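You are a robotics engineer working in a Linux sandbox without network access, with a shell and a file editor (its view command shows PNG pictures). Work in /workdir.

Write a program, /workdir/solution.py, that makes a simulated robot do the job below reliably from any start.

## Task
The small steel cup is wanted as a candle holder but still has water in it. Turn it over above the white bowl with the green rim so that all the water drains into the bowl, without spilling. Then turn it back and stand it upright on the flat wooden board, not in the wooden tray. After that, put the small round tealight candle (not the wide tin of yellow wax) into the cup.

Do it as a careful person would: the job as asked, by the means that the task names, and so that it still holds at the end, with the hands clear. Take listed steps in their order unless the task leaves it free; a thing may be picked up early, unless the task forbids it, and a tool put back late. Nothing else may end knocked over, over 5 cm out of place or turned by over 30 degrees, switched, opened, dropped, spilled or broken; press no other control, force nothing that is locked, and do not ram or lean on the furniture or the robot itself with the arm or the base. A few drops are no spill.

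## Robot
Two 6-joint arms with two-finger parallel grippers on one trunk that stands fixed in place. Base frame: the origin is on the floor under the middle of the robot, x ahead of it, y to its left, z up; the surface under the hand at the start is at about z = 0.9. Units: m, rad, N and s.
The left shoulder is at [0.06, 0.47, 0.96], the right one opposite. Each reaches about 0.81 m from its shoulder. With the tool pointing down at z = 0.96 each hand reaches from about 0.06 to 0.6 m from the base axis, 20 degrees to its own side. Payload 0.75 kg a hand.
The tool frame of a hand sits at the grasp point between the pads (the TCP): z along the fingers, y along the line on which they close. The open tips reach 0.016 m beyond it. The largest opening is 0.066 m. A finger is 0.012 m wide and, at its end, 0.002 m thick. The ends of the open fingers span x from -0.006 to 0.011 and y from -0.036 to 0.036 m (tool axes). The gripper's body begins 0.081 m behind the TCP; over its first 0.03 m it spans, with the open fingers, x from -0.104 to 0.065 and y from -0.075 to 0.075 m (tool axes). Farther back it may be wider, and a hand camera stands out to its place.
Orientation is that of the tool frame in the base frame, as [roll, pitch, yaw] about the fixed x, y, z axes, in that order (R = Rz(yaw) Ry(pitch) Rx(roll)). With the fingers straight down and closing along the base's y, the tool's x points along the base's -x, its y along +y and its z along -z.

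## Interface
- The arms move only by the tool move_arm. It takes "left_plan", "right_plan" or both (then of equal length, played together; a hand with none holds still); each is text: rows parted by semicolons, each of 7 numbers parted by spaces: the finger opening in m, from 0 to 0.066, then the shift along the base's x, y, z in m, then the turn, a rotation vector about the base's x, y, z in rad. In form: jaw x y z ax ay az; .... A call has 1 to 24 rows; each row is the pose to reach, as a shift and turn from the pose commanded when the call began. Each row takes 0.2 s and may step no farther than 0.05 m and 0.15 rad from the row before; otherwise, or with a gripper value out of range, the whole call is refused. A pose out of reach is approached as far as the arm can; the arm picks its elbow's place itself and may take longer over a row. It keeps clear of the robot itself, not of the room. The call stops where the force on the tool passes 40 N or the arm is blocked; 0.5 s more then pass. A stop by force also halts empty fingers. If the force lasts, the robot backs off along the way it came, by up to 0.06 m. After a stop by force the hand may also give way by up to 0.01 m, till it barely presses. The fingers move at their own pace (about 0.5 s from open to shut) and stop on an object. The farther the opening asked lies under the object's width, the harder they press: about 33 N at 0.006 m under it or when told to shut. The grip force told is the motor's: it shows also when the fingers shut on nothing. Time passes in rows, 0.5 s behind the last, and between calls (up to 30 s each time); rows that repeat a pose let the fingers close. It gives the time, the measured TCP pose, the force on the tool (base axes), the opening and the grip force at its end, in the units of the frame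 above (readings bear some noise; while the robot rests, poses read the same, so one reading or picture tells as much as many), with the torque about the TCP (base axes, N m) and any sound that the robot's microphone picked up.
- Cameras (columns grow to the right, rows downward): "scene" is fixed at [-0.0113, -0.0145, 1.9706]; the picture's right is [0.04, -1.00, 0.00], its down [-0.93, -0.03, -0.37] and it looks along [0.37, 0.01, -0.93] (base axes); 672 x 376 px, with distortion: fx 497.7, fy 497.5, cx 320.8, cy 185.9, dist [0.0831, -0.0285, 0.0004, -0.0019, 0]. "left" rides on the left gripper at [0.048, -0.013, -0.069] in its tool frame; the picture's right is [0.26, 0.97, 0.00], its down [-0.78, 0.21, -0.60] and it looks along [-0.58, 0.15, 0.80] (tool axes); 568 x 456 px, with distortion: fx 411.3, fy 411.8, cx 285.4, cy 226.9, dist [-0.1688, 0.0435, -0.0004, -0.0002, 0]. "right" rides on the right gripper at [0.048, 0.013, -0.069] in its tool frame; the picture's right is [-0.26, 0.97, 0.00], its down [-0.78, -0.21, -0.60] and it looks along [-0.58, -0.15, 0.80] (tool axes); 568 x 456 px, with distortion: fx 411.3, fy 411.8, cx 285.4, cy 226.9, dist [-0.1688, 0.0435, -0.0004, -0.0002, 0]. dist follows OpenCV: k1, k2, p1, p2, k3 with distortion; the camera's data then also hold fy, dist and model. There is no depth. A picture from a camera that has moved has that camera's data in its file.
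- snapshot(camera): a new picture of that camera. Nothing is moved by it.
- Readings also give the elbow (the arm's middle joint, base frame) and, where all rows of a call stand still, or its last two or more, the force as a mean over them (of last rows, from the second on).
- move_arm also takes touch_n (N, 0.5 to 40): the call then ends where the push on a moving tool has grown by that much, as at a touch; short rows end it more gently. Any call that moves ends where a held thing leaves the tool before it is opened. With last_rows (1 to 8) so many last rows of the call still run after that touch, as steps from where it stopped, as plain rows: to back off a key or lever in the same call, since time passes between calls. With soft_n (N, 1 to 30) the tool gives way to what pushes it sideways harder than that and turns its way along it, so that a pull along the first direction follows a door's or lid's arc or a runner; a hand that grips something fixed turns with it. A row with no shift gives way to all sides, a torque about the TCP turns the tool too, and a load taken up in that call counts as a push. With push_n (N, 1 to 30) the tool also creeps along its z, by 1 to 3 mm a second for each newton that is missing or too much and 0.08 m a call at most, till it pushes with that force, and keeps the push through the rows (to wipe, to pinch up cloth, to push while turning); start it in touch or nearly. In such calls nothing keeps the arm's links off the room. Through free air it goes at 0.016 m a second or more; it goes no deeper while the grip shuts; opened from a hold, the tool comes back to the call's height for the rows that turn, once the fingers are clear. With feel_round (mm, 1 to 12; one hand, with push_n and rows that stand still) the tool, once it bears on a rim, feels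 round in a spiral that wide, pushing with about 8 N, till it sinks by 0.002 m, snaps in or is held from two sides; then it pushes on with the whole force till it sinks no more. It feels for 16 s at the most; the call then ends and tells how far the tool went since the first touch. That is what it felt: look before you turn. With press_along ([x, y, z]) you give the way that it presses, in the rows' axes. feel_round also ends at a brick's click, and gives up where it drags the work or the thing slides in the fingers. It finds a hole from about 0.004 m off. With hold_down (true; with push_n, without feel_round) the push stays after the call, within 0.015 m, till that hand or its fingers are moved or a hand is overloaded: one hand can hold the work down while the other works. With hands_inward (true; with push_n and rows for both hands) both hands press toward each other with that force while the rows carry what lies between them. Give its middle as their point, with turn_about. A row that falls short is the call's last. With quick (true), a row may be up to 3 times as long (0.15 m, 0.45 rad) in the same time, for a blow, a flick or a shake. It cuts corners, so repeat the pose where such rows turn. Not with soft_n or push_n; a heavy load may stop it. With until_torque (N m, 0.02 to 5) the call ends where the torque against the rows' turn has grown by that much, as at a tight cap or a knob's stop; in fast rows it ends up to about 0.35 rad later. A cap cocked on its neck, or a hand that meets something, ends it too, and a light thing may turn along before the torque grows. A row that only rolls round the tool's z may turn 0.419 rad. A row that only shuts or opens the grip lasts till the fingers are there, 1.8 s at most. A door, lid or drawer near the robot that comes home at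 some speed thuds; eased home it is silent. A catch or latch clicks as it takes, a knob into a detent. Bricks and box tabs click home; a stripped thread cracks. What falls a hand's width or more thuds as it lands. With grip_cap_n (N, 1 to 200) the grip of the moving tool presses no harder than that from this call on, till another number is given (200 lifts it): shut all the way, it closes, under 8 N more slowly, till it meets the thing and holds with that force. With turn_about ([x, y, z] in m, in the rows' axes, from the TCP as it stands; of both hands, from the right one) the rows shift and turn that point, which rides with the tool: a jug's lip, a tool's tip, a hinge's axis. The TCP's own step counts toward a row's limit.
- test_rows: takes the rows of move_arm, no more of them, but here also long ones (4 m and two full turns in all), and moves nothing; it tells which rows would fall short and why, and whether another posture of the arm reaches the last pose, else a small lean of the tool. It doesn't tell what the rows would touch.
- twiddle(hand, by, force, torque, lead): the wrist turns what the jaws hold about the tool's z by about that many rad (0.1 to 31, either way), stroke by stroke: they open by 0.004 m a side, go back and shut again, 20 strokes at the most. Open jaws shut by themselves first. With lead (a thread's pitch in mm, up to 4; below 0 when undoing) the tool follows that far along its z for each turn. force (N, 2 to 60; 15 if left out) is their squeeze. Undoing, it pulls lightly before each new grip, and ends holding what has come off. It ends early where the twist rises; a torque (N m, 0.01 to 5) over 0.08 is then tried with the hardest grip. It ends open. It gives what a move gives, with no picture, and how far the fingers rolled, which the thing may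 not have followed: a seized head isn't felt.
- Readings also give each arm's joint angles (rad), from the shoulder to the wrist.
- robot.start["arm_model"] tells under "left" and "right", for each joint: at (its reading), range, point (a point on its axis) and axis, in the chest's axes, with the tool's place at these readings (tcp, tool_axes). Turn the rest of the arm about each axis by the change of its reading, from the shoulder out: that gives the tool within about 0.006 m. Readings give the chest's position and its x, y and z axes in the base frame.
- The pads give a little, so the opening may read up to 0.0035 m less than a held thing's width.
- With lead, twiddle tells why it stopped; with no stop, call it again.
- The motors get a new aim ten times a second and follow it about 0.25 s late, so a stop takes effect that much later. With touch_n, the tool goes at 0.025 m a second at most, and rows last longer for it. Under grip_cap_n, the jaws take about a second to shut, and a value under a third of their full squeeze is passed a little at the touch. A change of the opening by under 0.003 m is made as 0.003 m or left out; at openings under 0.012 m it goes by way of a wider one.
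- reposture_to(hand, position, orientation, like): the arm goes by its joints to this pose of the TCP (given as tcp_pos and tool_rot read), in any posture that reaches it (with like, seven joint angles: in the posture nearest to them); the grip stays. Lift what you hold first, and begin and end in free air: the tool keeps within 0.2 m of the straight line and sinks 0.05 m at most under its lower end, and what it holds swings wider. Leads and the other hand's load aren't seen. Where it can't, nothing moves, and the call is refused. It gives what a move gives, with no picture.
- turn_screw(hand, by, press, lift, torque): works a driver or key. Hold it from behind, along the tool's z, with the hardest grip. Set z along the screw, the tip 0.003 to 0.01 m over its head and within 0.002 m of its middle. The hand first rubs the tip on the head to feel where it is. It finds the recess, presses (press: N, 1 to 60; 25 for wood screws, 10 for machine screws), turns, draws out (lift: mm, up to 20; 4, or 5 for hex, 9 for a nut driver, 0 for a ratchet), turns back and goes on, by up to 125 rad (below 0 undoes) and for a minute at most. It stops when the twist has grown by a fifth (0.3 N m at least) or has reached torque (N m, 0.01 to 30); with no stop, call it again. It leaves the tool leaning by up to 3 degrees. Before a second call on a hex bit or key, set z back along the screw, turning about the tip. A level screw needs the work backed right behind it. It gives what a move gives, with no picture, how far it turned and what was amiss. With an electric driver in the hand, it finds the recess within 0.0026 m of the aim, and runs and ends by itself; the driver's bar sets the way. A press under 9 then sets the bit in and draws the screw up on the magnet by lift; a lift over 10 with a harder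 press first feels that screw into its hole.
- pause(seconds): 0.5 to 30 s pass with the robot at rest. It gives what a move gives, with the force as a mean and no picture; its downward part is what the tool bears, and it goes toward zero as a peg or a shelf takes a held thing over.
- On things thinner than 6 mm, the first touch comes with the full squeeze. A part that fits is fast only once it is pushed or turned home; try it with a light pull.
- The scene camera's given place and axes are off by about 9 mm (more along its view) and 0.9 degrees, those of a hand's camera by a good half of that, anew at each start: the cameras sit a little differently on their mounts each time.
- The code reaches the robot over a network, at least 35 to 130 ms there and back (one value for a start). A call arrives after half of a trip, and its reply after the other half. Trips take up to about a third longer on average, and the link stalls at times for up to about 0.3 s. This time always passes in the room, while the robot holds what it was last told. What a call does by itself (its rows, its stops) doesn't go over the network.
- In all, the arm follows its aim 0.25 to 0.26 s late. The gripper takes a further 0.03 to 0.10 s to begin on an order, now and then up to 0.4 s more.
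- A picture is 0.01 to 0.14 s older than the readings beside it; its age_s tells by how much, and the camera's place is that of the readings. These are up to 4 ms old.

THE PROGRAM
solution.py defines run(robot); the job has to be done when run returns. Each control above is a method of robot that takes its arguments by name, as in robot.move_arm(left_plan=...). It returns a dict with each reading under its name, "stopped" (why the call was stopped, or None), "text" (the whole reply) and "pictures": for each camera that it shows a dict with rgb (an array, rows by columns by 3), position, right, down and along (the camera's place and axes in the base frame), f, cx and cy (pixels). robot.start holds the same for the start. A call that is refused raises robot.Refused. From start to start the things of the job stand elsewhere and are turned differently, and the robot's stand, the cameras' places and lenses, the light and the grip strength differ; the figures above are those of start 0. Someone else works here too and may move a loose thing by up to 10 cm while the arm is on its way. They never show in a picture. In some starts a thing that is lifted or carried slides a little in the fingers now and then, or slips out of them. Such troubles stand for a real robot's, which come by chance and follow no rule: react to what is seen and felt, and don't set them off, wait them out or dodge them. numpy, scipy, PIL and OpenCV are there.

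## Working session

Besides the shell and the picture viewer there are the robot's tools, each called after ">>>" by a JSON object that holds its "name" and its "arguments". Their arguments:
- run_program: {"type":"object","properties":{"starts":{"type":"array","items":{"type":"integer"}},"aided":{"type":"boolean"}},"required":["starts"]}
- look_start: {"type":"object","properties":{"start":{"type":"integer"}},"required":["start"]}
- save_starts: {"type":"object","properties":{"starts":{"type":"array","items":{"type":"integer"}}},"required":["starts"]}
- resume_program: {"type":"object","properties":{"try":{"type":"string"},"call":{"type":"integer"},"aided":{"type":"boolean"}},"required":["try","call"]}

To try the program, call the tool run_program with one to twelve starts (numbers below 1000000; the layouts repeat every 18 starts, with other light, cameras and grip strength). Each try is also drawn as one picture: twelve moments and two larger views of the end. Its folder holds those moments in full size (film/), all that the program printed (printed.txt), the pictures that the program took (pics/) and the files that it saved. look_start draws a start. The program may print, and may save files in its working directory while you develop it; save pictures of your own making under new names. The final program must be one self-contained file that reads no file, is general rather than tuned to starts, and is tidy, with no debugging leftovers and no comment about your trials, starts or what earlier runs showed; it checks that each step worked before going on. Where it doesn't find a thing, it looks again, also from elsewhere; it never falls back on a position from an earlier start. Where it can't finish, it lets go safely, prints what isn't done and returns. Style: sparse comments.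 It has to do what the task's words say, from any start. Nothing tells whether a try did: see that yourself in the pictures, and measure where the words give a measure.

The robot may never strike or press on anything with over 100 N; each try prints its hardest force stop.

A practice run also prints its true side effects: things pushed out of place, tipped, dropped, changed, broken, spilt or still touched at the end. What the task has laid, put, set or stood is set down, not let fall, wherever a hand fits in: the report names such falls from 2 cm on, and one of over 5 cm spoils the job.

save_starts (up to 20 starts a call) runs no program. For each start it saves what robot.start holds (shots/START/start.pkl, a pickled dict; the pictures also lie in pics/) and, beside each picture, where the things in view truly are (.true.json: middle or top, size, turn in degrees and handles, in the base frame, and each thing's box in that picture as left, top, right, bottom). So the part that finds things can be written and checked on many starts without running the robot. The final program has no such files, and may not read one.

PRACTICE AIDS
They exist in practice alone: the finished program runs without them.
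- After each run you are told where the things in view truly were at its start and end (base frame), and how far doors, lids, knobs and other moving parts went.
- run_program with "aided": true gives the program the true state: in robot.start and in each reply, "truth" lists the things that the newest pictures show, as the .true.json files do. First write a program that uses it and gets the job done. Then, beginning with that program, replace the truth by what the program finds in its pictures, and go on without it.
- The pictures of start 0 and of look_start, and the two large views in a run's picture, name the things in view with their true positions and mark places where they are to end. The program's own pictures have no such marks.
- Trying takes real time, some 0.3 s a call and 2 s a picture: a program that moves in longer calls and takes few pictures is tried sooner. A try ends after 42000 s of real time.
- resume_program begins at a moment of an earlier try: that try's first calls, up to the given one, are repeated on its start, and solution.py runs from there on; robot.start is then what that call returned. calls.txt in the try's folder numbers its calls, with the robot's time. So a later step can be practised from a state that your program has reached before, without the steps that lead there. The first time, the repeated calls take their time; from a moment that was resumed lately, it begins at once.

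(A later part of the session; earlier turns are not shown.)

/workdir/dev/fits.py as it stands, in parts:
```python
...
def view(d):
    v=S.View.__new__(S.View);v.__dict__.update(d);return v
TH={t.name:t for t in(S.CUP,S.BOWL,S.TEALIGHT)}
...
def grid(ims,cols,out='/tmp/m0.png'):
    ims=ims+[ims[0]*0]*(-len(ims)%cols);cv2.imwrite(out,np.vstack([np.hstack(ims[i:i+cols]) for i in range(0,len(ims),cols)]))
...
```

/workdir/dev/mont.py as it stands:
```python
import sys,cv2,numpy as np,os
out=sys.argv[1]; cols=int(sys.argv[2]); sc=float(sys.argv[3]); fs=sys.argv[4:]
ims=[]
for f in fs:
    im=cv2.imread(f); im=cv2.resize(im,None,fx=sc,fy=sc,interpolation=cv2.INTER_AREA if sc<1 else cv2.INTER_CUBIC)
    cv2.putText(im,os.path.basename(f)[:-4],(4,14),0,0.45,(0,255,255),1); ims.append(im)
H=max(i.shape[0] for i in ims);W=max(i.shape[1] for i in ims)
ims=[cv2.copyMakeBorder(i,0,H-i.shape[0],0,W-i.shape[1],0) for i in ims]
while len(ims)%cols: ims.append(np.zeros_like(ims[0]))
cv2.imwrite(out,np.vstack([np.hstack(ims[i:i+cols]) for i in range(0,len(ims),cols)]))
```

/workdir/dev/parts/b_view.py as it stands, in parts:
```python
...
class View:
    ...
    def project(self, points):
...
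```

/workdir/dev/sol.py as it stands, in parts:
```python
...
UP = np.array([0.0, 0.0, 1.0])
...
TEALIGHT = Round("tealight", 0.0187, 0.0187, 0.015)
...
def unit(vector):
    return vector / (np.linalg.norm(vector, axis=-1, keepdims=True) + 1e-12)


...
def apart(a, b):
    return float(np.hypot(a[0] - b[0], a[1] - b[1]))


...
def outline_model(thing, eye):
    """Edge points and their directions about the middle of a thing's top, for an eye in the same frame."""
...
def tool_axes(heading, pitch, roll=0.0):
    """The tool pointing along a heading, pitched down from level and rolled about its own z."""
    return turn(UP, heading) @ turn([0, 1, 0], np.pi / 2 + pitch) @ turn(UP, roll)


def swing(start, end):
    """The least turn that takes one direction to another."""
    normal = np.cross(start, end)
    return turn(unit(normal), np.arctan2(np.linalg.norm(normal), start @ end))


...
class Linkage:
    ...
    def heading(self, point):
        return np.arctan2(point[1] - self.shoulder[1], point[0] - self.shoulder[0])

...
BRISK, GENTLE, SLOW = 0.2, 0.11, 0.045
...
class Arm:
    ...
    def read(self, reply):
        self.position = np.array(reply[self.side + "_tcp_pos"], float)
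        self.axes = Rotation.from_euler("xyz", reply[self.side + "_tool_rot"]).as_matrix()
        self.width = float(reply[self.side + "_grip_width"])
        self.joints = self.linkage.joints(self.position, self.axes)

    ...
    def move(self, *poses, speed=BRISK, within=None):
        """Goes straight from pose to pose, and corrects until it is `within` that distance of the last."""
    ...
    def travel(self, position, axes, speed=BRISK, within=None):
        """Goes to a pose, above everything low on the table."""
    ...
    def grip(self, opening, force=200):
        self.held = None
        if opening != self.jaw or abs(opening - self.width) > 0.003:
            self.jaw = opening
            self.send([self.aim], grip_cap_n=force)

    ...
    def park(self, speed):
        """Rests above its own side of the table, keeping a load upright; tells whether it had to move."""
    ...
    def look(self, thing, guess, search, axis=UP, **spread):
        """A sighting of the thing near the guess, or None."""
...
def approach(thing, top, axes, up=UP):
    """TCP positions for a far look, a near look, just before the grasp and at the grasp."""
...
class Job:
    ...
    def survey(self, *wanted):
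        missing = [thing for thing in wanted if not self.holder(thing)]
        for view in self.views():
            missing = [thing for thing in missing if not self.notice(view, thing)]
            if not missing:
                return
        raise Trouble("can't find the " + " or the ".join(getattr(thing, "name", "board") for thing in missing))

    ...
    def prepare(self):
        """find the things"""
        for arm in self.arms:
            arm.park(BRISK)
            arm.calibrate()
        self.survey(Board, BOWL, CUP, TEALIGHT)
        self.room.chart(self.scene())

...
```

View /tmp/m1.png

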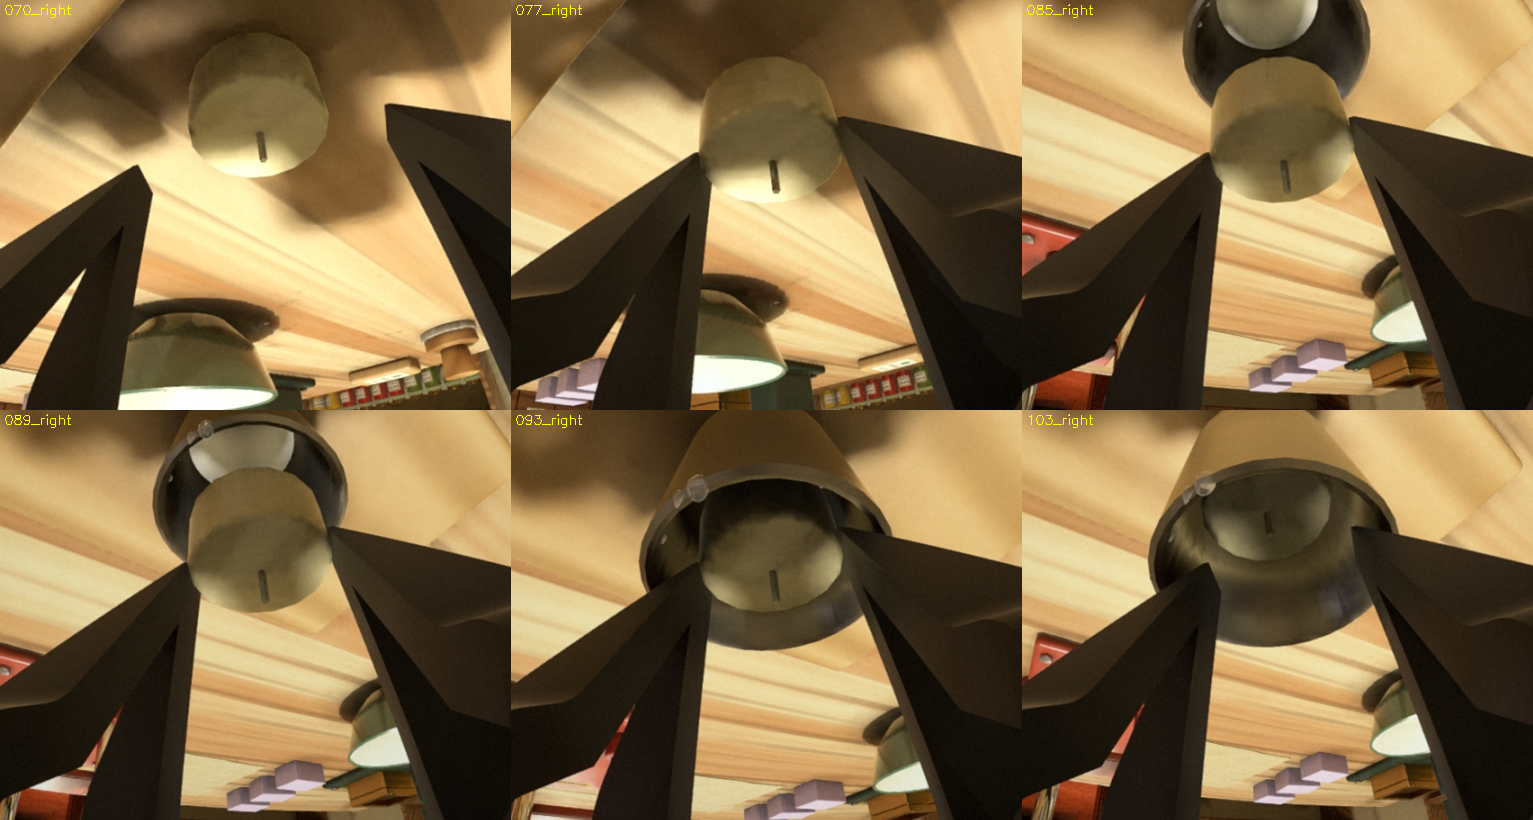

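```bash
cd /workdir/dev; cat mkexp.sh; cat exp_pour.py; python3 - <<'E'
import json,glob
f=sorted(glob.glob('/workdir/shots/11/pics/*.true.json'))
print(f)
for t in json.load(open([x for x in f if 'scene' in x][0])):
    if isinstance(t,dict) and ('tealight' in t['name'] or 'cup' in t['name']): print(t)
E
sed -n 1,60p ../runs/013_start11/calls.txt | tr '\n' ';'
```

```text
#!/bin/sh
cd /workdir/dev; cat parts/*.py > sol.py; (cat sol.py; echo "PARAMS=$2"; cat $1) > ../solution.py

import pickle as _pk
def run(robot):
    P = dict(PARAMS)
    d = _pk.load(open('/workdir/shots/11/start.pkl','rb'))
    class Rb:
        start = {**d, **robot.start}
        def __getattr__(s,k): return getattr(robot,k)
    job = Job(Rb()); arm = job.arms[0]; room = job.room
    v = View(d['pictures']['scene'])
    room.board = Board(np.array([.348,-.115,.92]), 1.52); room.tops[BOWL] = np.array([.4894,.1831,.955]); room.chart(v)
    room.low[:] = 1; room.tall[:] = 1
    arm.jaw = 0; arm.aim = arm.joints - arm.friction(arm.joints).mean(0)
    held = arm.held = Held(CUP, np.array([-.0124,0,-.0132]), UP @ tool_axes(0, np.radians(50)))
    side, slew, drift = -np.radians(P['side']), np.radians(14), 0.45
    bowl = room.tops[BOWL]; toward = turn(UP, side)[:, 0]; lip = held.top + CUP.radius * toward @ held.stance
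    poses = []
    for tilt in POUR_TILTS:
        tipped = turn(np.cross(UP, toward), tilt) @ held.stance
        heading = turn(UP, arm.linkage.heading(bowl) + slew - (1 - drift) * np.arctan2(tipped[1, 2], tipped[0, 2]))
        axes = heading @ tipped
        lead = np.interp(np.degrees(tilt), [0, 85, 130], [P['lead'], P['lead'], -0.012])
        position = bowl + lead * heading @ toward - axes @ lip
        position += UP * (bowl[2] + P['gap'] - (position + held.points() @ axes.T)[:, 2].min())
        position += UP * max(0.02 - room.headroom(arm.points(position, axes, 2 * CUP.radius), 0.02, CUP), 0)
        poses.append((position, axes))
    heights = np.array([position[2] for position, _ in poses])
    heights = np.maximum(heights, ndimage.gaussian_filter1d(heights, 1, mode="nearest"))
    poses = [(np.r_[p[:2], h], a) for (p, a), h in zip(poses, heights)]
    print('lip', [round((p + a @ lip)[2] * 1000 - 955) for p, a in poses])
    arm.move(poses[0], speed=GENTLE, within=0.004)
    path = CubicSpline(POUR_TILTS, [arm.linkage.joints(*pose) for pose in poses])
    for tilts in P['legs']:
        arm.follow(path(np.radians(tilts)))
    robot.pause(seconds=1.5)
    arm.picture()
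    arm.follow(path(np.radians(160 - 160 * eased(24))))
    arm.move((np.array([.36,.42,1.08]), arm.axes))
    robot.snapshot(camera='scene')
['/workdir/shots/11/pics/000_left.true.json', '/workdir/shots/11/pics/000_right.true.json', '/workdir/shots/11/pics/000_scene.true.json']
1 2.8 s move_arm;2 2.8 s snapshot;3 3.0 s snapshot;4 3.2 s snapshot;5 6.6 s snapshot;6 6.8 s snapshot;7 13.1 s move_arm;8 13.1 s snapshot;9 14.9 s move_arm;10 15.7 s move_arm;11 15.7 s snapshot;12 18.2 s move_arm;13 18.3 s snapshot;14 19.9 s move_arm;15 20.6 s move_arm;16 22.2 s move_arm;17 23.6 s move_arm;18 25.4 s move_arm;19 25.4 s snapshot;20 30.0 s move_arm;21 30.0 s snapshot;22 31.2 s snapshot;23 33.7 s move_arm;24 33.7 s snapshot;25 38.9 s move_arm;26 40.6 s move_arm;27 43.2 s pause;28 43.2 s snapshot;29 49.1 s move_arm;30 50.4 s move_arm;31 52.0 s pause;32 52.0 s snapshot;33 53.0 s snapshot;34 57.1 s move_arm;35 57.1 s snapshot;36 59.7 s move_arm;37 60.6 s move_arm;38 60.6 s snapshot;39 61.6 s move_arm;40 62.6 s move_arm;41 63.5 s move_arm;42 64.5 s move_arm;43 65.4 s move_arm;44 66.4 s move_arm;45 68.2 s move_arm;46 70.7 s move_arm;47 70.8 s snapshot;48 72.4 s move_arm;49 77.6 s move_arm;50 77.6 s snapshot;51 78.0 s snapshot;52 78.3 s snapshot;53 83.1 s move_arm;54 84.3 s move_arm;55 84.3 s snapshot;56 86.0 s move_arm;57 86.1 s snapshot;58 88.0 s move_arm;59 88.0 s snapshot;60 89.7 s move_arm;
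```

```bash
cd /workdir/runs/013_start3; cat printed.txt; cat log.txt | cut -c1-200
```

```text
the tealight does not go in
the cup has left its place on the board
the right arm stopped in row 5 (right hand): the held thing left the tool; the commanded pose is now the measured one
The job is done.
[0 0s] STEP prepare
[1 3s] move l to [ 300.  470. 1160.] err [-1.3  1.7  5.7] rot 0.9 w 66.1
[2 3s] calibrate True [ 3.7 -4.4 -1.5]
[3 3s] calibrate True [-4.6  2.1  2.8]
[4 3s] notice board True [ 408. -183.  920.] true [0.417, -0.165, 0.91] tilt 0
[4 3s] notice bowl True [448.  94. 955.] true [0.458, 0.113, 0.928] tilt 0
[4 3s] notice cup True [456. 240. 950.] true [0.467, 0.26, 0.925] tilt 0
[4 3s] notice tealight True [276.  12. 915.] true [0.285, 0.027, 0.91] tilt 0
[5 3s] STEP empty_cup
[6 3s] notice bowl True [448.  94. 955.] true [0.458, 0.113, 0.928] tilt 0
[6 3s] notice cup True [456. 240. 950.] true [0.467, 0.26, 0.925] tilt 0
[6 3s] PICK left cup pitch 45 slew -60
[6 3s] grip (0.066,) w 66.1 at [ 298.7  471.7 1165.7]
[8 16s] move l to [456. 307. 996.] err [-4.9  1.  -0.5] rot 1.3 w 66.1
[9 16s] fit cup [453. 264. 933.] off [ -3.2  23.6 -16.7] axis [-1.  -5.4] sup 0.90 shown 0.67 true [0.467, 0.26, 0.925] tilt 0
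[10 18s] move l to [453. 299. 955.] err [-0.6 -0.3 -1.5] rot 0.8 w 66.1 within 0.004
[11 18s] fit cup [451. 261. 934.] off [-1.4 -3.   1.1] axis [-2.3 -3. ] sup 0.83 shown 1.00 true [0.467, 0.26, 0.925] tilt 0
[13 22s] move l to [452. 285. 918.] err [-1.4 -0.1  0.5] rot 0.3 w 66.1 within 0.003
[14 22s] fit cup [450. 256. 937.] off [-1.4 -4.3  2.3] axis [-2.1 -3.5] sup 0.82 shown 1.00 true [0.467, 0.26, 0.925] tilt 0
[14 22s] register [-5.9 16.3  0. ]
[15 24s] move l to [451. 256. 920.] err [-1.7 -0.8 -0.2] rot 0.4 w 66.1 within 0.002
[16 26s] grip (0, 200) w 50.0 at [449.9 255.  919.8]
[17 28s] move l to [450. 255. 945.] err [-2.   0.  -2.4] rot 0.9 w 52.2
[18 28s] fit cup [447. 239. 963.] off [ -1.7 -17.5   3.9] axis [-4.5  1.6] sup 0.57 shown 0.80 true [0.459, 0.255, 0.935] tilt 34
[18 28s] check_hold top [-10.4   0.5 -13.4] pitch 45 w 52.2
[20 36s] move l to [ 353.   74. 1040.] err [-6.9 -1.2 -2.9] rot 1.9 w 54.2
[21 36s] fit cup [ 359.   72. 1052.] off [14.2 -3.  -2.1] axis [ 2.4 -5.6] sup 0.63 shown 0.83 true [0.343, 0.081, 1.0] tilt 19
[21 36s] check_hold top [-10.4   0.5 -13.4] pitch 45 w 54.2
[22 36s] fit bowl [460. 100. 975.] off [17.6 -9.9 19.7] axis [-5.1 -2.7] sup 0.84 shown 0.33 true [0.458, 0.113, 0.928] tilt 0
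[22 36s] register [5.7 3.1 0. ]
[26 42s] move l to [ 452.  107. 1013.] err [-1.2  1.4 -6.2] rot 0.6 w 54.2 within 0.006
[27 42s] fit bowl [462. 107. 956.] off [ 7.9 10.3  1.4] axis [-2.2 -5. ] sup 0.75 shown 0.27 true [0.458, 0.113, 0.928] tilt 0
[27 42s] register [11.6  8.9  0. ]
[31 52s] DEV 160 read centre [ 453.3   96.5 1166.8] tilt 160 cup true [0.475, 0.132, 1.173] tilt 137 bowl true [0.458, 0.113, 0.928] tilt 0 tea true [0.285, 0.027, 0.91] tilt 0
[34 60s] STEP stand_cup
[35 60s] fit cup [ 473.  113. 1005.] off [15.9 -8.5 -6. ] axis [  7.1 -11.8] sup 0.56 shown 0.82 true [0.457, 0.13, 0.962] tilt 19
[35 60s] check_hold top [-10.4   0.5 -13.4] pitch 45 w 53.6
[36 60s] likeness 0.97
[36 60s] notice board True [ 420. -174.  920.] true [0.417, -0.165, 0.91] tilt 0
[37 65s] move l to [ 406. -137. 1038.] err [-7.6 16.  -2.7] rot 0.3 w 53.6
[38 65s] fit cup [ 402. -133. 1053.] off [  4.  -13.9   1.1] axis [-5.5 -1. ] sup 0.62 shown 0.74 true [0.4, -0.115, 1.008] tilt 22
[38 65s] check_hold top [-10.4   0.5 -13.4] pitch 45 w 53.6
[39 68s] move l to [ 406. -137.  967.] err [ 0.  -1.3  3.4] rot 1.0 w 53.2 within 0.004
[40 68s] likeness 0.96
[42 70s] lower True z 968.2 bottom 935.0
[43 71s] grip (0.066,) w 66.1 at [ 403.7 -137.5  944.5]
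[44 74s] move l to [ 385. -106. 1014.] err [-0.  -0.5  4.2] rot 0.2 w 66.1
[45 74s] fit cup [ 400. -127.  968.] off [ -3.5  11.4 -17.1] axis [-5.1 -5.6] sup 0.88 shown 0.64 true [0.406, -0.124, 0.945] tilt 0
[47 81s] move l to [ 300.  470. 1160.] err [4.2 4.1 4.6] rot 1.6 w 66.1
[48 81s] likeness 0.81
[48 81s] notice board True [ 420. -174.  920.] true [0.417, -0.165, 0.91] tilt 0
[48 81s] notice cup True [ 408. -136.  970.] true [0.406, -0.124, 0.945] tilt 0
[48 81s] STEP insert_tealight
[49 81s] likeness 0.81
[49 81s] notice board True [ 420. -174.  920.] true [0.417, -0.165, 0.91] tilt 0
[49 81s] notice cup True [ 408. -136.  970.] true [0.406, -0.124, 0.945] tilt 0
[50 81s] notice tealight True [288.  20. 915.] true [0.285, 0.027, 0.91] tilt 0
[50 81s] PICK right tealight pitch 90 slew 0
[50 81s] grip (0.066,) w 66.1 at [ 300.7 -469.8 1158.4]
[52 88s] move r to [ 280.    2. 1000.] err [-2.1 -0.9 -0.4] rot 0.6 w 66.1
[53 88s] fit tealight [278.  29. 924.] off [-9.5  8.6  8.6] axis [ 1.9 -1.3] sup 0.85 shown 1.00 true [0.285, 0.027, 0.91] tilt 0
[54 89s] move r to [279.  28. 969.] err [-1.2  2.3 -1.3] rot 0.4 w 66.1 within 0.004
[55 89s] fit tealight [280.  28. 922.] off [ 1.5 -0.8 -1.4] axis [ 2.9 -1.8] sup 0.88 shown 1.00 true [0.285, 0.027, 0.91] tilt 0
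[59 94s] move r to [283.  31. 944.] err [-0.7 -0.8  1.1] rot 0.2 w 66.1 within 0.003
[60 94s] fit tealight [280.  27. 922.] off [ 0.3 -0.8  0.2] axis [ 2.8 -1.5] sup 0.82 shown 1.00 true [0.285, 0.027, 0.91] tilt 0
[60 94s] register [ 3.9 15.9  0. ]
[63 97s] move r to [282.  31. 930.] err [-0.3  0.7 -1.2] rot 0.2 w 66.1 within 0.002
[64 99s] grip (0, 12) w 36.7 at [281.6  32.5 933.7]
[65 101s] move r to [282.  32. 959.] err [ 0.2 -0.2 -8.3] rot 0.7 w 36.7
[66 101s] fit tealight [278.  28. 940.] off [-2.   1.   0.6] axis [ 5.7 -0.3] sup 0.82 shown 0.81 true [0.281, 0.028, 0.927] tilt 1
[66 101s] check_hold top [ 5.6  0.6 10.7] pitch 90 w 36.7
[67 104s] move r to [ 368.  -69. 1055.] err [-1.7  1.8  5.6] rot 0.6 w 36.7
[68 104s] fit tealight [ 362.  -71. 1049.] off [ 0.1 -0.6 -0.6] axis [ 1.1 -1.6] sup 0.84 shown 0.81 true [0.365, -0.071, 1.038] tilt 3
[68 104s] check_hold top [ 6.   0.1 11.3] pitch 90 w 36.7
[69 104s] fit cup [ 392. -116.  977.] off [-8.4 12.6  6.8] axis [-6.6  3. ] sup 0.81 shown 0.72 true [0.406, -0.124, 0.945] tilt 0
[69 104s] register [-14.5  33.1   0. ]
[73 109s] move r to [ 386. -107. 1021.] err [0.  3.  3.9] rot 0.6 w 36.7 within 0.002
[74 109s] fit tealight [ 382. -108. 1014.] off [-0.3  0.4 -0. ] axis [ 0.7 -1.2] sup 0.88 shown 0.80 true [0.386, -0.108, 1.003] tilt 3
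[74 109s] check_hold top [ 5.9  0.6 11.3] pitch 90 w 36.7
[75 109s] fit cup [ 401. -120.  971.] off [18.9 -8.9 -0.4] axis [ 1.7 -0.5] sup 0.93 shown 0.54 true [0.406, -0.124, 0.945] tilt 0
[79 113s] move r to [ 405. -117. 1009.] err [-1.3 -0.1  2. ] rot 0.2 w 36.7 within 0.002
[80 113s] fit tealight [ 400. -121. 1000.] off [ 0.2 -0.1  0.1] axis [ 1.3 -0.9] sup 0.86 shown 0.80 true [0.404, -0.121, 0.989] tilt 3
[80 113s] check_hold top [ 5.8  0.4 11.2] pitch 90 w 36.7
[81 113s] fit cup [ 404. -122.  967.] off [ 2.8 -1.3 -4.7] axis [-0.6 -0.4] sup 0.93 shown 0.60 true [0.406, -0.124, 0.945] tilt 0
[82 115s] move r to [ 408. -118.  998.] err [-1.3  0.2  0.4] rot 0.6 w 36.7 within 0.0015
[83 117s] move r to [ 408. -118.  972.] err [1.3 1.4 9.2] rot 1.4 w 36.4
[84 117s] DEV 0 read centre [ 405.4 -119.9  962.1] tilt 1 cup true [0.406, -0.122, 0.945] tilt 0 bowl true [0.465, 0.117, 0.928] tilt 0 tea true [0.409, -0.12, 0.959] tilt 3
[84 117s] FAILED
[84 117s] STEP recover
[85 118s] grip (0.066,) w 66.1 at [ 305.3  475.2 1165.7]
[85 118s] STEP insert_tealight
[86 118s] likeness 0.96
[86 118s] notice board True [ 394. -150.  920.] true [0.417, -0.165, 0.91] tilt 0
[86 118s] notice cup True [306. -57. 970.] true [0.406, -0.122, 0.945] tilt 0
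[86 118s] FAILED
[86 118s] STEP recover
[87 120s] grip (0.066,) w 66.1 at [ 305.3  475.2 1165.6]
[87 120s] STEP stand_cup
[88 120s] likeness 0.96
[88 120s] notice board True [ 394. -150.  920.] true [0.417, -0.165, 0.91] tilt 0
[88 120s] notice cup True [306. -57. 970.] true [0.406, -0.122, 0.945] tilt 0
[89 124s] move r to [ 264. -206. 1066.] err [-0.4  3.1 -2.7] rot 0.8 w 36.4
[90 124s] fit tealight [ 259. -207. 1052.] off [-0.4  0.4 -0.7] axis [0.  0.3] sup 0.82 shown 0.81 true [0.266, -0.209, 1.042] tilt 4
[90 124s] check_hold top [ 5.8  0.9 12. ] pitch 90 w 36.4
[91 126s] STOPPED stopped in row 5 (right hand): the held thing left the tool; the commanded pose is now the measured one
[91 126s] HEARD heard: thud
[91 126s] move TROUBLE the right arm stopped in row 5 (right hand): the held thing left the tool; the commanded pose is now the measured one
[91 126s] FAILED
[91 126s] STEP recover
[92 128s] grip (0.066,) w 66.1 at [ 305.4  475.3 1165.6]
[93 131s] move r to [ 300. -470. 1160.] err [-1.4 -0.6  2.5] rot 0.1 w 0.0
[94 132s] grip (0.066,) w 65.8 at [ 298.8 -471.1 1163.2]
[94 132s] STEP stand_cup
[95 132s] likeness 0.82
[95 132s] notice board True [ 394. -150.  920.] true [0.417, -0.165, 0.91] tilt 0
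[95 132s] notice cup True [ 382. -110.  970.] true [0.406, -0.122, 0.945] tilt 0
[95 132s] PICK right cup pitch 68 slew 0
[95 132s] grip (0.066,) w 65.8 at [ 298.8 -471.1 1163.2]
[96 136s] move r to [ 353. -142. 1039.] err [ 0.7 -0.9 -5.7] rot 1.3 w 65.8
[97 136s] fit cup [ 401. -121.  973.] off [ 18.9 -11.2   2.7] axis [ 2.2 -2.2] sup 0.89 shown 1.00 true [0.406, -0.122, 0.945] tilt 0
[98 138s] move r to [ 384. -141. 1005.] err [-1.9  0.8  0.1] rot 0.4 w 65.8 within 0.004
[99 138s] fit cup [ 403. -122.  974.] off [ 2.3 -1.2  1.5] axis [ 2.4 -2.4] sup 0.90 shown 1.00 true [0.406, -0.122, 0.945] tilt 0
[102 142s] move r to [ 388. -138.  957.] err [0.6 0.4 1. ] rot 0.3 w 65.8 within 0.003
[103 142s] fit cup [ 405. -126.  974.] off [ 1.4 -3.6 -0.2] axis [ 1.8 -2.7] sup 0.87 shown 1.00 true [0.406, -0.122, 0.945] tilt 0
[103 142s] register [ 8.1 17.1  0. ]
[104 144s] move r to [ 390. -142.  957.] err [ 0.5 -0.7 -1.7] rot 0.4 w 65.8 within 0.002
[105 146s] move r to [ 406. -124.  957.] err [ 0.5 -0.4  0.2] rot 0.3 w 65.8 within 0.002
[106 147s] grip (0, 200) w 53.6 at [ 406.2 -123.   957.4]
[107 149s] move r to [ 406. -123.  982.] err [-0.4  1.  -2.2] rot 0.4 w 53.6
[108 149s] fit cup [ 403. -124.  996.] off [-1.3  0.4 -0.4] axis [-0.1 -3.6] sup 0.89 shown 0.62 true [0.406, -0.121, 0.968] tilt 0
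[108 149s] check_hold top [ -2.7   1.1 -16.4] pitch 68 w 53.6
[109 151s] move r to [ 420. -165. 1039.] err [-0.8  0.9  0.8] rot 0.4 w 53.6
[110 151s] fit cup [ 416. -165. 1055.] off [ 0.3  0.2 -0.5] axis [-2.1 -2.3] sup 0.90 shown 0.65 true [0.42, -0.164, 1.028] tilt 2
[110 151s] check_hold top [ -2.9   1.  -15.8] pitch 68 w 53.6
[111 154s] move r to [ 419. -165.  968.] err [ 1.2 -1.2  0.6] rot 0.2 w 53.6 within 0.004
[112 154s] likeness 0.99
[116 158s] lower True z 956.5 bottom 922.2
[117 159s] grip (0.066,) w 65.5 at [ 421.6 -166.2  948.5]
[118 162s] move r to [ 399. -183. 1014.] err [-0.5  1.3  0.4] rot 0.3 w 65.5
[119 162s] fit cup [ 421. -163.  973.] off [0.7 3.1 0.8] axis [ 2.2 -2.9] sup 0.89 shown 0.91 true [0.423, -0.164, 0.945] tilt 0
[120 166s] move r to [ 300. -470. 1160.] err [ 0.5 -1.5  2.5] rot 0.7 w 65.5
[121 166s] likeness 0.82
[121 166s] notice board True [ 416. -166.  920.] true [0.417, -0.165, 0.91] tilt 0
[121 166s] notice cup True [ 424. -161.  970.] true [0.423, -0.164, 0.945] tilt 0
[121 166s] STEP insert_tealight
[122 166s] likeness 0.82
[122 166s] notice board True [ 416. -166.  920.] true [0.417, -0.165, 0.91] tilt 0
[122 166s] notice cup True [ 424. -161.  970.] true [0.423, -0.164, 0.945] tilt 0
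[123 166s] notice tealight True [ 268. -210.  915.] true [0.267, -0.211, 0.91] tilt 0
[123 166s] PICK right tealight pitch 90 slew -15
[123 166s] grip (0.066,) w 65.5 at [ 300.5 -471.5 1162.5]
[124 170s] move r to [ 252. -222. 1000.] err [ 1.4 -0.   1.5] rot 0.4 w 65.5
[125 170s] fit tealight [ 259. -206.  920.] off [-8.7  3.8  5. ] axis [2.2 0.3] sup 0.90 shown 1.00 true [0.267, -0.211, 0.91] tilt 0
[126 172s] move r to [ 260. -206.  965.] err [-0.9  0.7 -1.1] rot 0.1 w 65.5 within 0.004
[127 172s] fit tealight [ 260. -208.  920.] off [ 0.7 -1.5 -0.1] axis [ 3.5 -1.7] sup 0.84 shown 1.00 true [0.267, -0.211, 0.91] tilt 0
[129 174s] move r to [ 264. -205.  942.] err [-1.4  0.5 -0.9] rot 0.2 w 65.5 within 0.003
[130 174s] fit tealight [ 261. -209.  920.] off [ 1.1 -1.4  0.5] axis [ 3.9 -2.1] sup 0.81 shown 1.00 true [0.267, -0.211, 0.91] tilt 0
[130 174s] register [ 1.1 17.9  0. ]
[132 176s] move r to [ 266. -207.  942.] err [-0.2 -1.7 -0.7] rot 0.4 w 65.5 within 0.002
[133 178s] move r to [ 265. -207.  928.] err [ 1.7 -0.4  0.2] rot 0.3 w 65.5 within 0.002
[134 180s] grip (0, 12) w 36.7 at [ 266.4 -207.8  926.5]
[135 182s] move r to [ 266. -208.  952.] err [-1.4  0.4  0. ] rot 0.2 w 36.7
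[136 182s] fit tealight [ 261. -210.  946.] off [ 1.7 -1.8  0.7] axis [ 6.4 -5.7] sup 0.78 shown 0.76 true [0.266, -0.212, 0.935] tilt 0
[136 182s] check_hold top [ 4.6 -0.5  5.5] pitch 90 w 36.7
[137 185s] move r to [ 389.  -98. 1055.] err [-1.2 -0.  -2. ] rot 0.6 w 36.4
[138 185s] fit tealight [ 384. -101. 1047.] off [-0.8  0.6 -1.1] axis [ 0.5 -0.5] sup 0.86 shown 0.77 true [0.387, -0.101, 1.036] tilt 3
[138 185s] check_hold top [4.9 0.5 6.6] pitch 90 w 36.4
[139 185s] fit cup [ 419. -161.  966.] off [ 2.2 -0.7 -3.8] axis [ 2.9 -3.5] sup 0.92 shown 1.00 true [0.423, -0.164, 0.945] tilt 0
[139 185s] register [ 7.6 12.1  0. ]
[141 189s] move r to [ 427. -163. 1016.] err [ 0.6 -0.5  0.6] rot 0.2 w 36.4 within 0.002
[142 189s] fit tealight [ 424. -167. 1010.] off [-0.3 -0.3 -0.1] axis [ 0.3 -1. ] sup 0.85 shown 0.76 true [0.427, -0.167, 1.0] tilt 3
[142 189s] check_hold top [5.2 0.4 6.7] pitch 90 w 36.4
[143 189s] fit cup [ 422. -160.  971.] off [-1.1  5.6 -1.1] axis [0.4 0.4] sup 0.88 shown 0.45 true [0.423, -0.164, 0.945] tilt 0
[144 190s] move r to [ 426. -157. 1004.] err [ 0.8 -1.3 -1.1] rot 0.2 w 36.4 within 0.002
[145 190s] fit tealight [ 423. -161.  996.] off [0.2 0.2 0.1] axis [ 1.3 -1.4] sup 0.84 shown 0.76 true [0.427, -0.162, 0.986] tilt 2
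[145 190s] check_hold top [4.9 0.5 6.6] pitch 90 w 36.4
[146 190s] fit cup [ 421. -161.  967.] off [-0.8 -0.2 -3.9] axis [2.7 0.8] sup 0.88 shown 0.48 true [0.423, -0.164, 0.945] tilt 0
[148 193s] move r to [ 425. -158.  993.] err [-0.2 -0.2 -0.9] rot 0.2 w 36.4 within 0.0015
[149 194s] move r to [ 425. -158.  972.] err [1.1 0.8 8.5] rot 1.0 w 36.4
[150 194s] DEV 0 read centre [ 422.5 -159.6  966.2] tilt 1 cup true [0.422, -0.162, 0.945] tilt 0 bowl true [0.465, 0.117, 0.928] tilt 0 tea true [0.426, -0.16, 0.964] tilt 3
[151 200s] grip (0.0414, 12) w 36.4 at [ 426.4 -156.8  980.4]
[152 201s] grip (0.0187, 12) w 36.4 at [ 426.5 -156.7  980.3]
[153 206s] grip (0.0454,) w 36.4 at [ 426.5 -156.7  980.4]
[154 208s] move r to [ 425. -158. 1018.] err [ 0.7  1.8 -5.4] rot 0.4 w 36.4
[155 214s] grip (0.066,) w 36.7 at [ 426.  -154.  1013.7]
[156 215s] move r to [ 421. -161. 1027.] err [-1.1 -2.1 -5.8] rot 0.9 w 36.7
[157 215s] fit cup [ 439. -157.  968.] off [17.8  3.1  1.2] axis [-6.7 -4.9] sup 0.81 shown 0.77 true [0.416, -0.168, 0.986] tilt 2
[158 215s] fit tealight [ 411. -160.  944.] off [-10.7   0.5   9.5] axis [-4.3 -1.2] sup 0.43 shown 1.00 true [0.42, -0.166, 1.005] tilt 2
[158 215s] STEP confirm
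[159 220s] move r to [ 300. -470. 1160.] err [ 0.7 -1.   2.1] rot 0.2 w 36.7
[160 220s] likeness 0.97
[160 220s] notice board True [ 416. -171.  920.] true [0.417, -0.165, 0.91] tilt 0
[160 220s] notice cup False  true [0.293, -0.474, 1.129] tilt 1
[160 220s] notice tealight False  true [0.297, -0.475, 1.147] tilt 3
[160 220s] END
```

```bash
cd /workdir/dev; python3 - <<'E'
import json,glob
d=json.load(open('/workdir/shots/11/pics/000_scene.true.json'))
print(type(d), d.keys() if isinstance(d,dict) else '')
for t in (d['things'] if isinstance(d,dict) and 'things' in d else d):
    if 'tealight' in t['name'] or 'cup' in t['name']: print(t)
E
cat > exp_wick.py <<'E'

def run(robot):
    P = dict(PARAMS)
    job = Job(robot); job.prepare(); room = job.room
    top = room.tops[TEALIGHT]
    arm = min(job.arms, key=lambda a: apart(a.linkage.shoulder, top))
    def tr():
        o = robot.snapshot(camera=arm.side)
        return [(t['centre'], t['tilt']) for t in o['truth'] if 'tealight' in t['name'] and 'centre' in t]
    level = axes = tool_axes(arm.linkage.heading(top), np.pi / 2); up = UP
    arm.travel(approach(TEALIGHT, top, axes)[0], axes)
    for search in (0.04, 0.02):
        seen = arm.look(TEALIGHT, top, search, up); top, up = seen.top, unit(up + seen.axis); axes = swing(UP, up) @ level
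        arm.move((approach(TEALIGHT, top, axes, up)[1], axes), speed=GENTLE, within=0.003)
    arm.grip(0.016)
    pad = np.array([0.0045, 0, 0.016])
    for h in (0.012, 0.012):
        arm.move((top + h * up - axes @ pad, axes), speed=SLOW, within=0.0015)
        seen = arm.look(TEALIGHT, top, 0.012, up); print('seen', seen)
        if seen: top = seen.top
    arm.move((top + P['h'] * up - axes @ pad, axes), speed=SLOW, within=0.001)
    print('before', arm.position, (top - arm.position) @ arm.axes, tr())
    arm.grip(0, P['f'])
    print('closed', arm.width, arm.position, tr())
    arm.empty = lambda: False
    arm.move((arm.position + 0.03 * UP, axes), speed=SLOW)
    print('lifted', arm.width, arm.position, tr())
    arm.move((arm.position + [0.05, 0, 0.05], axes), speed=BRISK)
    print('moved', arm.width, arm.position, tr())
    arm.move((arm.position + [-0.05, 0, 0.0], axes), speed=BRISK)
    print('moved', arm.width, arm.position, tr())
    robot.pause(seconds=10)
    print('waited', arm.width, arm.position, tr())
    arm.move((top + 0.002 * up - axes @ pad, axes), speed=SLOW, within=0.001)
    arm.grip(0.016)
    print('open', arm.width, arm.position, tr())
    arm.move((arm.position + 0.05 * UP, axes), speed=SLOW)
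E
./mkexp.sh exp_wick.py "dict(h=0.001,f=200)"
```

```text
<class 'dict'> dict_keys(['time_s', 'things'])
{'name': 'steel cup', 'centre': [0.362, 0.153, 0.925], 'size': [0.06, 0.06, 0.05], 'yaw': 11.0, 'tilt': 0, 'foot_top_z': [0.9, 0.95], 'box': [422, 232, 455, 262]}
{'name': 'tealight', 'centre': [0.312, 0.052, 0.91], 'size': [0.038, 0.038, 0.02], 'yaw': 174.0, 'tilt': 0, 'foot_top_z': [0.9, 0.92], 'box': [383, 205, 402, 224]}
```

>>> {"name": "run_program", "arguments": {"starts": [3], "aided": true}}

```text
start 3: the program crashed; ended at 14 s after 10 calls; force stops 0; side effects: none; picture: runs/014_start3/film.png
truly, at the start (base frame, m): steel cup middle [0.467, 0.26, 0.925], turned -101.0 degrees; soup bowl middle [0.458, 0.113, 0.928], turned 156.0 degrees; dry cheese board middle [0.417, -0.165, 0.91], turned -71.0 degrees; tealight middle [0.285, 0.027, 0.91], turned 68.0 degrees; market tray middle [0.37, -0.5, 0.93], turned 90.0 degrees; felt waxing pad middle [0.33, 0.37, 0.925], turned 97.0 degrees; open board wax tin middle [0.56, -0.73, 0.912], turned -90.0 degrees; cider bottle middle [0.66, -0.29, 0.988], turned 92.0 degrees
truly, at the end (base frame, m): steel cup middle [0.467, 0.26, 0.925], turned -101.0 degrees; soup bowl middle [0.458, 0.113, 0.928], turned 156.0 degrees; dry cheese board middle [0.417, -0.165, 0.91], turned -71.0 degrees; tealight middle [0.315, 0.109, 0.91], turned 69.0 degrees; market tray middle [0.37, -0.5, 0.93], turned 90.0 degrees; felt waxing pad middle [0.33, 0.37, 0.925], turned 97.0 degrees; open board wax tin middle [0.56, -0.73, 0.912], turned -90.0 degrees; cider bottle middle [0.66, -0.29, 0.988], turned 92.0 degrees
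truly, parts that move: soap press lever turns from 0 (shut) to 53 (open) degrees: -0 at the start, -0 to -0 on the way, -0 at the end
Traceback (most recent call last):
  File "solution.py", line 1317, in run
    seen = arm.look(TEALIGHT, top, search, up); top, up = seen.top, unit(up + seen.axis); axes = swing(UP, up) @ level
                                                          ^^^^^^^^
AttributeError: 'NoneType' object has no attribute 'top'
```

```bash
cd /workdir/dev; python3 - <<'E'
s=open('exp_wick.py').read()
s=s.replace("""    arm.travel(approach(TEALIGHT, top, axes)[0], axes)
""","""    arm.travel(approach(TEALIGHT, top, axes)[0], axes)
    if arm.look(TEALIGHT, top, 0.04, up) is None:
        arm.park(BRISK); job.survey(TEALIGHT); top = room.tops[TEALIGHT]
        level = axes = tool_axes(arm.linkage.heading(top), np.pi / 2)
        arm.travel(approach(TEALIGHT, top, axes)[0], axes)
""")
open('exp_wick.py','w').write(s)
E
./mkexp.sh exp_wick.py "dict(h=0.001,f=200)"
```

```text
(no output)
```

>>> {"name": "run_program", "arguments": {"starts": [3], "aided": true}}

```text
start 3: the program ran to its end; ended at 52 s after 43 calls; force stops 0; side effects: none; picture: runs/015_start3/film.png
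truly, at the start (base frame, m): steel cup middle [0.467, 0.26, 0.925], turned -101.0 degrees; soup bowl middle [0.458, 0.113, 0.928], turned 156.0 degrees; dry cheese board middle [0.417, -0.165, 0.91], turned -71.0 degrees; tealight middle [0.285, 0.027, 0.91], turned 68.0 degrees; market tray middle [0.37, -0.5, 0.93], turned 90.0 degrees; felt waxing pad middle [0.33, 0.37, 0.925], turned 97.0 degrees; open board wax tin middle [0.56, -0.73, 0.912], turned -90.0 degrees; cider bottle middle [0.66, -0.29, 0.988], turned 92.0 degrees
truly, at the end (base frame, m): steel cup middle [0.467, 0.26, 0.925], turned -101.0 degrees; soup bowl middle [0.458, 0.113, 0.928], turned 156.0 degrees; dry cheese board middle [0.417, -0.165, 0.91], turned -71.0 degrees; tealight middle [0.288, 0.029, 0.91], turned 69.0 degrees; market tray middle [0.37, -0.5, 0.93], turned 90.0 degrees; felt waxing pad middle [0.33, 0.37, 0.925], turned 97.0 degrees; open board wax tin middle [0.56, -0.73, 0.912], turned -90.0 degrees; cider bottle middle [0.66, -0.29, 0.988], turned 92.0 degrees
truly, parts that move: soap press lever turns from 0 (shut) to 53 (open) degrees: -0 at the start, -0 to -0 on the way, -0 at the end
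seen Sighting(top=array([0.28934606, 0.02897439, 0.91883507]), axis=array([-0.08744858, -0.02683138,  0.99580762]), support=0.7731845961549489, shown=0.7926829268292683)
seen Sighting(top=array([0.28985073, 0.02867239, 0.91912448]), axis=array([-0.07096079, -0.03724724,  0.99678343]), support=0.8294871775698043, shown=0.7590361445783133)
before [0.2915 0.0242 0.9355] [ 0.00420466 -0.00049076  0.0165215 ] [([0.286, 0.028, 0.91], 0)]
closed 0.0 [0.2918 0.0241 0.9355] [([0.286, 0.027, 0.91], 0)]
lifted 0.0 [0.2924 0.024  0.9654] [([0.286, 0.027, 0.91], 0)]
moved 0.0 [0.34   0.0293 1.0225] [([0.286, 0.027, 0.91], 0)]
moved 0.0 [0.29   0.0282 1.0232] [([0.286, 0.027, 0.91], 0)]
waited 0.0 [0.29   0.0282 1.0232] [([0.286, 0.027, 0.91], 0)]
open 0.0161 [0.2904 0.0243 0.9354] [([0.288, 0.029, 0.91], 0)]
```

```bash
cd /workdir/runs/015_start3; ls pics/*.png | tail -14; python3 ../../dev/mont.py /tmp/m1.png 3 0.9 $(ls pics/*_left.png pics/*_right.png | sort | tail -8 | head -6)
```

```text
pics/004_scene.png
pics/005_scene.png
pics/008_left.png
pics/009_left.png
pics/012_left.png
pics/018_left.png
pics/024_left.png
pics/029_left.png
pics/031_left.png
pics/034_left.png
pics/036_left.png
pics/038_left.png
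pics/041_left.png
pics/048_left.png
```

View /tmp/m1.png

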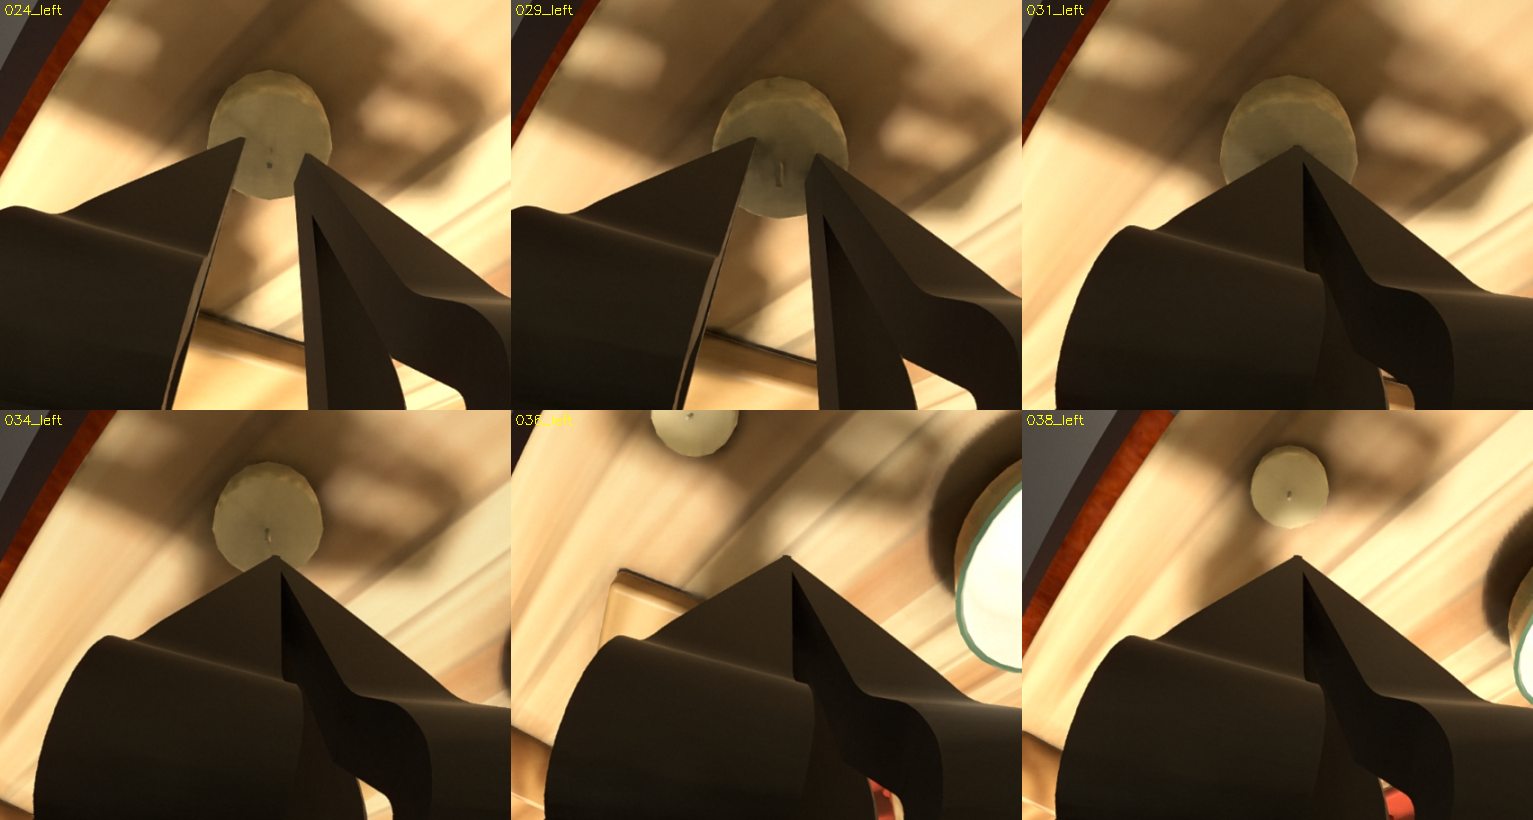

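```bash
cd /workdir/dev; cat fits.py; cat t_one.py; cat t_pert.py; cat t_dim.py | head -50
```

```text
import sys,pickle,cv2,numpy as np,sol as S
def view(d):
    v=S.View.__new__(S.View);v.__dict__.update(d);return v
TH={t.name:t for t in(S.CUP,S.BOWL,S.TEALIGHT)}
def draw(e,seen=None,sc=0.6,tag=''):
    v=view(e['view']);im=v.rgb[:,:,::-1].copy();top,ax,sup,sh=(seen or e['seen'])[:4]
    cs,_=cv2.findContours(v.free,cv2.RETR_LIST,cv2.CHAIN_APPROX_SIMPLE);cv2.drawContours(im,cs,-1,(255,0,255),1)
    F=S.swing(S.UP,ax);P,_=S.outline_model(TH[e['thing']],(v.position-top)@F)
    for u in v.project(top+P@F.T):cv2.circle(im,(int(round(u[0])),int(round(u[1]))),2,(0,255,0),-1)
    im=cv2.resize(im,(int(568*sc),int(456*sc)),interpolation=cv2.INTER_AREA);cv2.putText(im,f"{tag}{e['n']} {e['thing']} {sup:.2f} {sh:.2f}",(4,im.shape[0]-6),0,0.5,(0,255,255),1);return im
def grid(ims,cols,out='/tmp/m0.png'):
    ims=ims+[ims[0]*0]*(-len(ims)%cols);cv2.imwrite(out,np.vstack([np.hstack(ims[i:i+cols]) for i in range(0,len(ims),cols)]))
if __name__=='__main__':
    F=pickle.load(open(sys.argv[1]+'/log.pkl','rb'))['fits'];a,b=(int(x) for x in sys.argv[2:4]) if len(sys.argv)>2 else (0,999)
    grid([draw(e) for e in F if a<=e['n']<=b],5)
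from fits import *
import glob
np.set_printoptions(precision=1,suppress=True)
ims=[]
for a in sys.argv[1:]:
    r,n=a.split(':');e=[e for e in pickle.load(open(f'../runs/{r}/log.pkl','rb'))['fits'] if e['n']==int(n)][0]
    v=view(e['view']);s=S.fit_round(v,TH[e['thing']],e['guess'],e['search'],e['axis'],**e['kw'])
    print(a,e['thing'],'guess',e['guess']*1000,e['search'],e['kw'],'old',e['seen'][0]*1000,'new',s.top*1000,np.degrees(s.axis[:2]),round(s.support,2),round(s.shown,2))
    ims+=[draw(e,None,0.7,'old '),draw(e,s,0.7,'new ')]
grid(ims,4)
from fits import *
import time,glob,collections
np.set_printoptions(precision=1,suppress=True)
rng=np.random.default_rng(0);st=collections.defaultdict(list);ims=[]
for f in sys.argv[1:]:
  for e in pickle.load(open(f+'/log.pkl','rb'))['fits']:
    v=view(e['view']);th=TH[e['thing']];ref=S.fit_round(v,th,e['guess'],e['search'],e['axis'],**e['kw'])
    d=np.linalg.norm(ref.top-e['seen'][0])*1000
    if d>3 or abs(ref.support-e['seen'][2])>0.1: print(f[-8:],e['n'],e['thing'],f'moved {d:.1f} sup {e["seen"][2]:.2f}->{ref.support:.2f} shown {ref.shown:.2f}',np.degrees(ref.axis[:2]))
    if ref.support<0.7: continue
    for k in range(2):
        R=S.turn(S.unit(rng.normal(size=3)*[1,1,0]),rng.uniform(0,0.1))
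        g=v.position+R@(ref.top-v.position)+S.unit(rng.normal(size=3)*[1,1,0.3])*rng.uniform(0,0.6)*e['search'];ax=R@ref.axis
        s=S.fit_round(v,th,g,max(e['search'],np.linalg.norm(g-ref.top)*1.2),ax,**e['kw']);err=np.linalg.norm(s.top-ref.top)*1000
        st[e['thing']].append((err,s.support))
        if err>6 or s.support<0.7: print('  bad',f[-8:],e['n'],e['thing'],round(err,1),round(s.support,2),round(ref.support,2));ims.append(draw(e,s,0.5))
for k,a in st.items(): a=np.array(a);print(k,len(a),np.percentile(a[:,0],[50,90,100]))
if ims: grid(ims[:18],6)
import sol as S,pickle,numpy as np,glob
from t_fit import hand
D=[]
for f in sorted(glob.glob('/workdir/runs/003_*/log.pkl')):
    L=pickle.load(open(f,'rb'));off={e['side']:S.fit_mount(hand(e),0.066)[0] for e in L if e['tag']=='home'}
    T={t['name']:np.array(t['centre']) for e in L for t in e['truth'] if 'centre' in t}
    for e in L:
        if e['tag'] in('cup55_b','cup55_c','tea_low'): D.append((e['tag'],hand(e,off[e['side']])[0],T))
for inset in(-0.0005,0.0,0.0005,0.001):
  o=[]
  for foot in(0.022,0.0235,0.025,0.0265):
    S.CUP=S.Round('cup',0.03,foot,0.05);S.WALL_INSET['cup']=inset
    o.append(np.mean([S.fit_round(v,S.CUP,T['steel cup']+[0,0,0.025],0.015).support for t,v,T in D if t=='cup55_c']))
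  print(inset,np.round(o,3))
for h in(0.012,0.013,0.014,0.015,0.016):
    S.TEALIGHT=S.Round('tealight',0.0187,0.0187,h)
    r=[S.fit_round(v,S.TEALIGHT,T['tealight']+[0,0,0.005],0.015) for t,v,T in D if t=='tea_low']
    print(h,np.mean([x.support for x in r]).round(3),np.mean([x.axis for x in r],0).round(3))
```

```bash
cd /workdir/dev; cat > zoom.py <<'E'
from fits import *
def zoom(e,seen=None,size=480,tag=''):
    v=view(e['view']);top,ax,sup,sh=(seen or e['seen'])[:4]
    F=S.swing(S.UP,ax);P,_=S.outline_model(TH[e['thing']],(v.position-top)@F);U=v.project(top+P@F.T)
    c=(U.min(0)+U.max(0))/2;h=(U.max(0)-U.min(0)).max()/2+15;k=size/2/h
    M=np.float32([[k,0,size/2-k*c[0]],[0,k,size/2-k*c[1]]])
    im=cv2.warpAffine((255*(v.rgb[:,:,::-1]/255.)**0.7).astype(np.uint8),M,(size,size),flags=cv2.INTER_CUBIC)
    for u in U@M[:,:2].T+M[:,2]:cv2.circle(im,(int(round(u[0])),int(round(u[1]))),1,(0,0,255),-1)
    cv2.putText(im,f"{tag}{e['n']} {e['thing']} {sup:.2f} {sh:.2f}",(4,size-6),0,0.5,(0,255,255),1);return im
def entry(a):
    r,n=a.split(':');return [e for e in pickle.load(open(f'../runs/{r}/log.pkl','rb'))['fits'] if e['n']==int(n)][0]
if __name__=='__main__':
    grid([zoom(entry(a)) for a in sys.argv[1:]],3)
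E
python3 zoom.py 013_start3:139 013_start3:143 013_start3:146 013_start3:69 013_start3:81 013_start11:75
```

```text
(no output)
```

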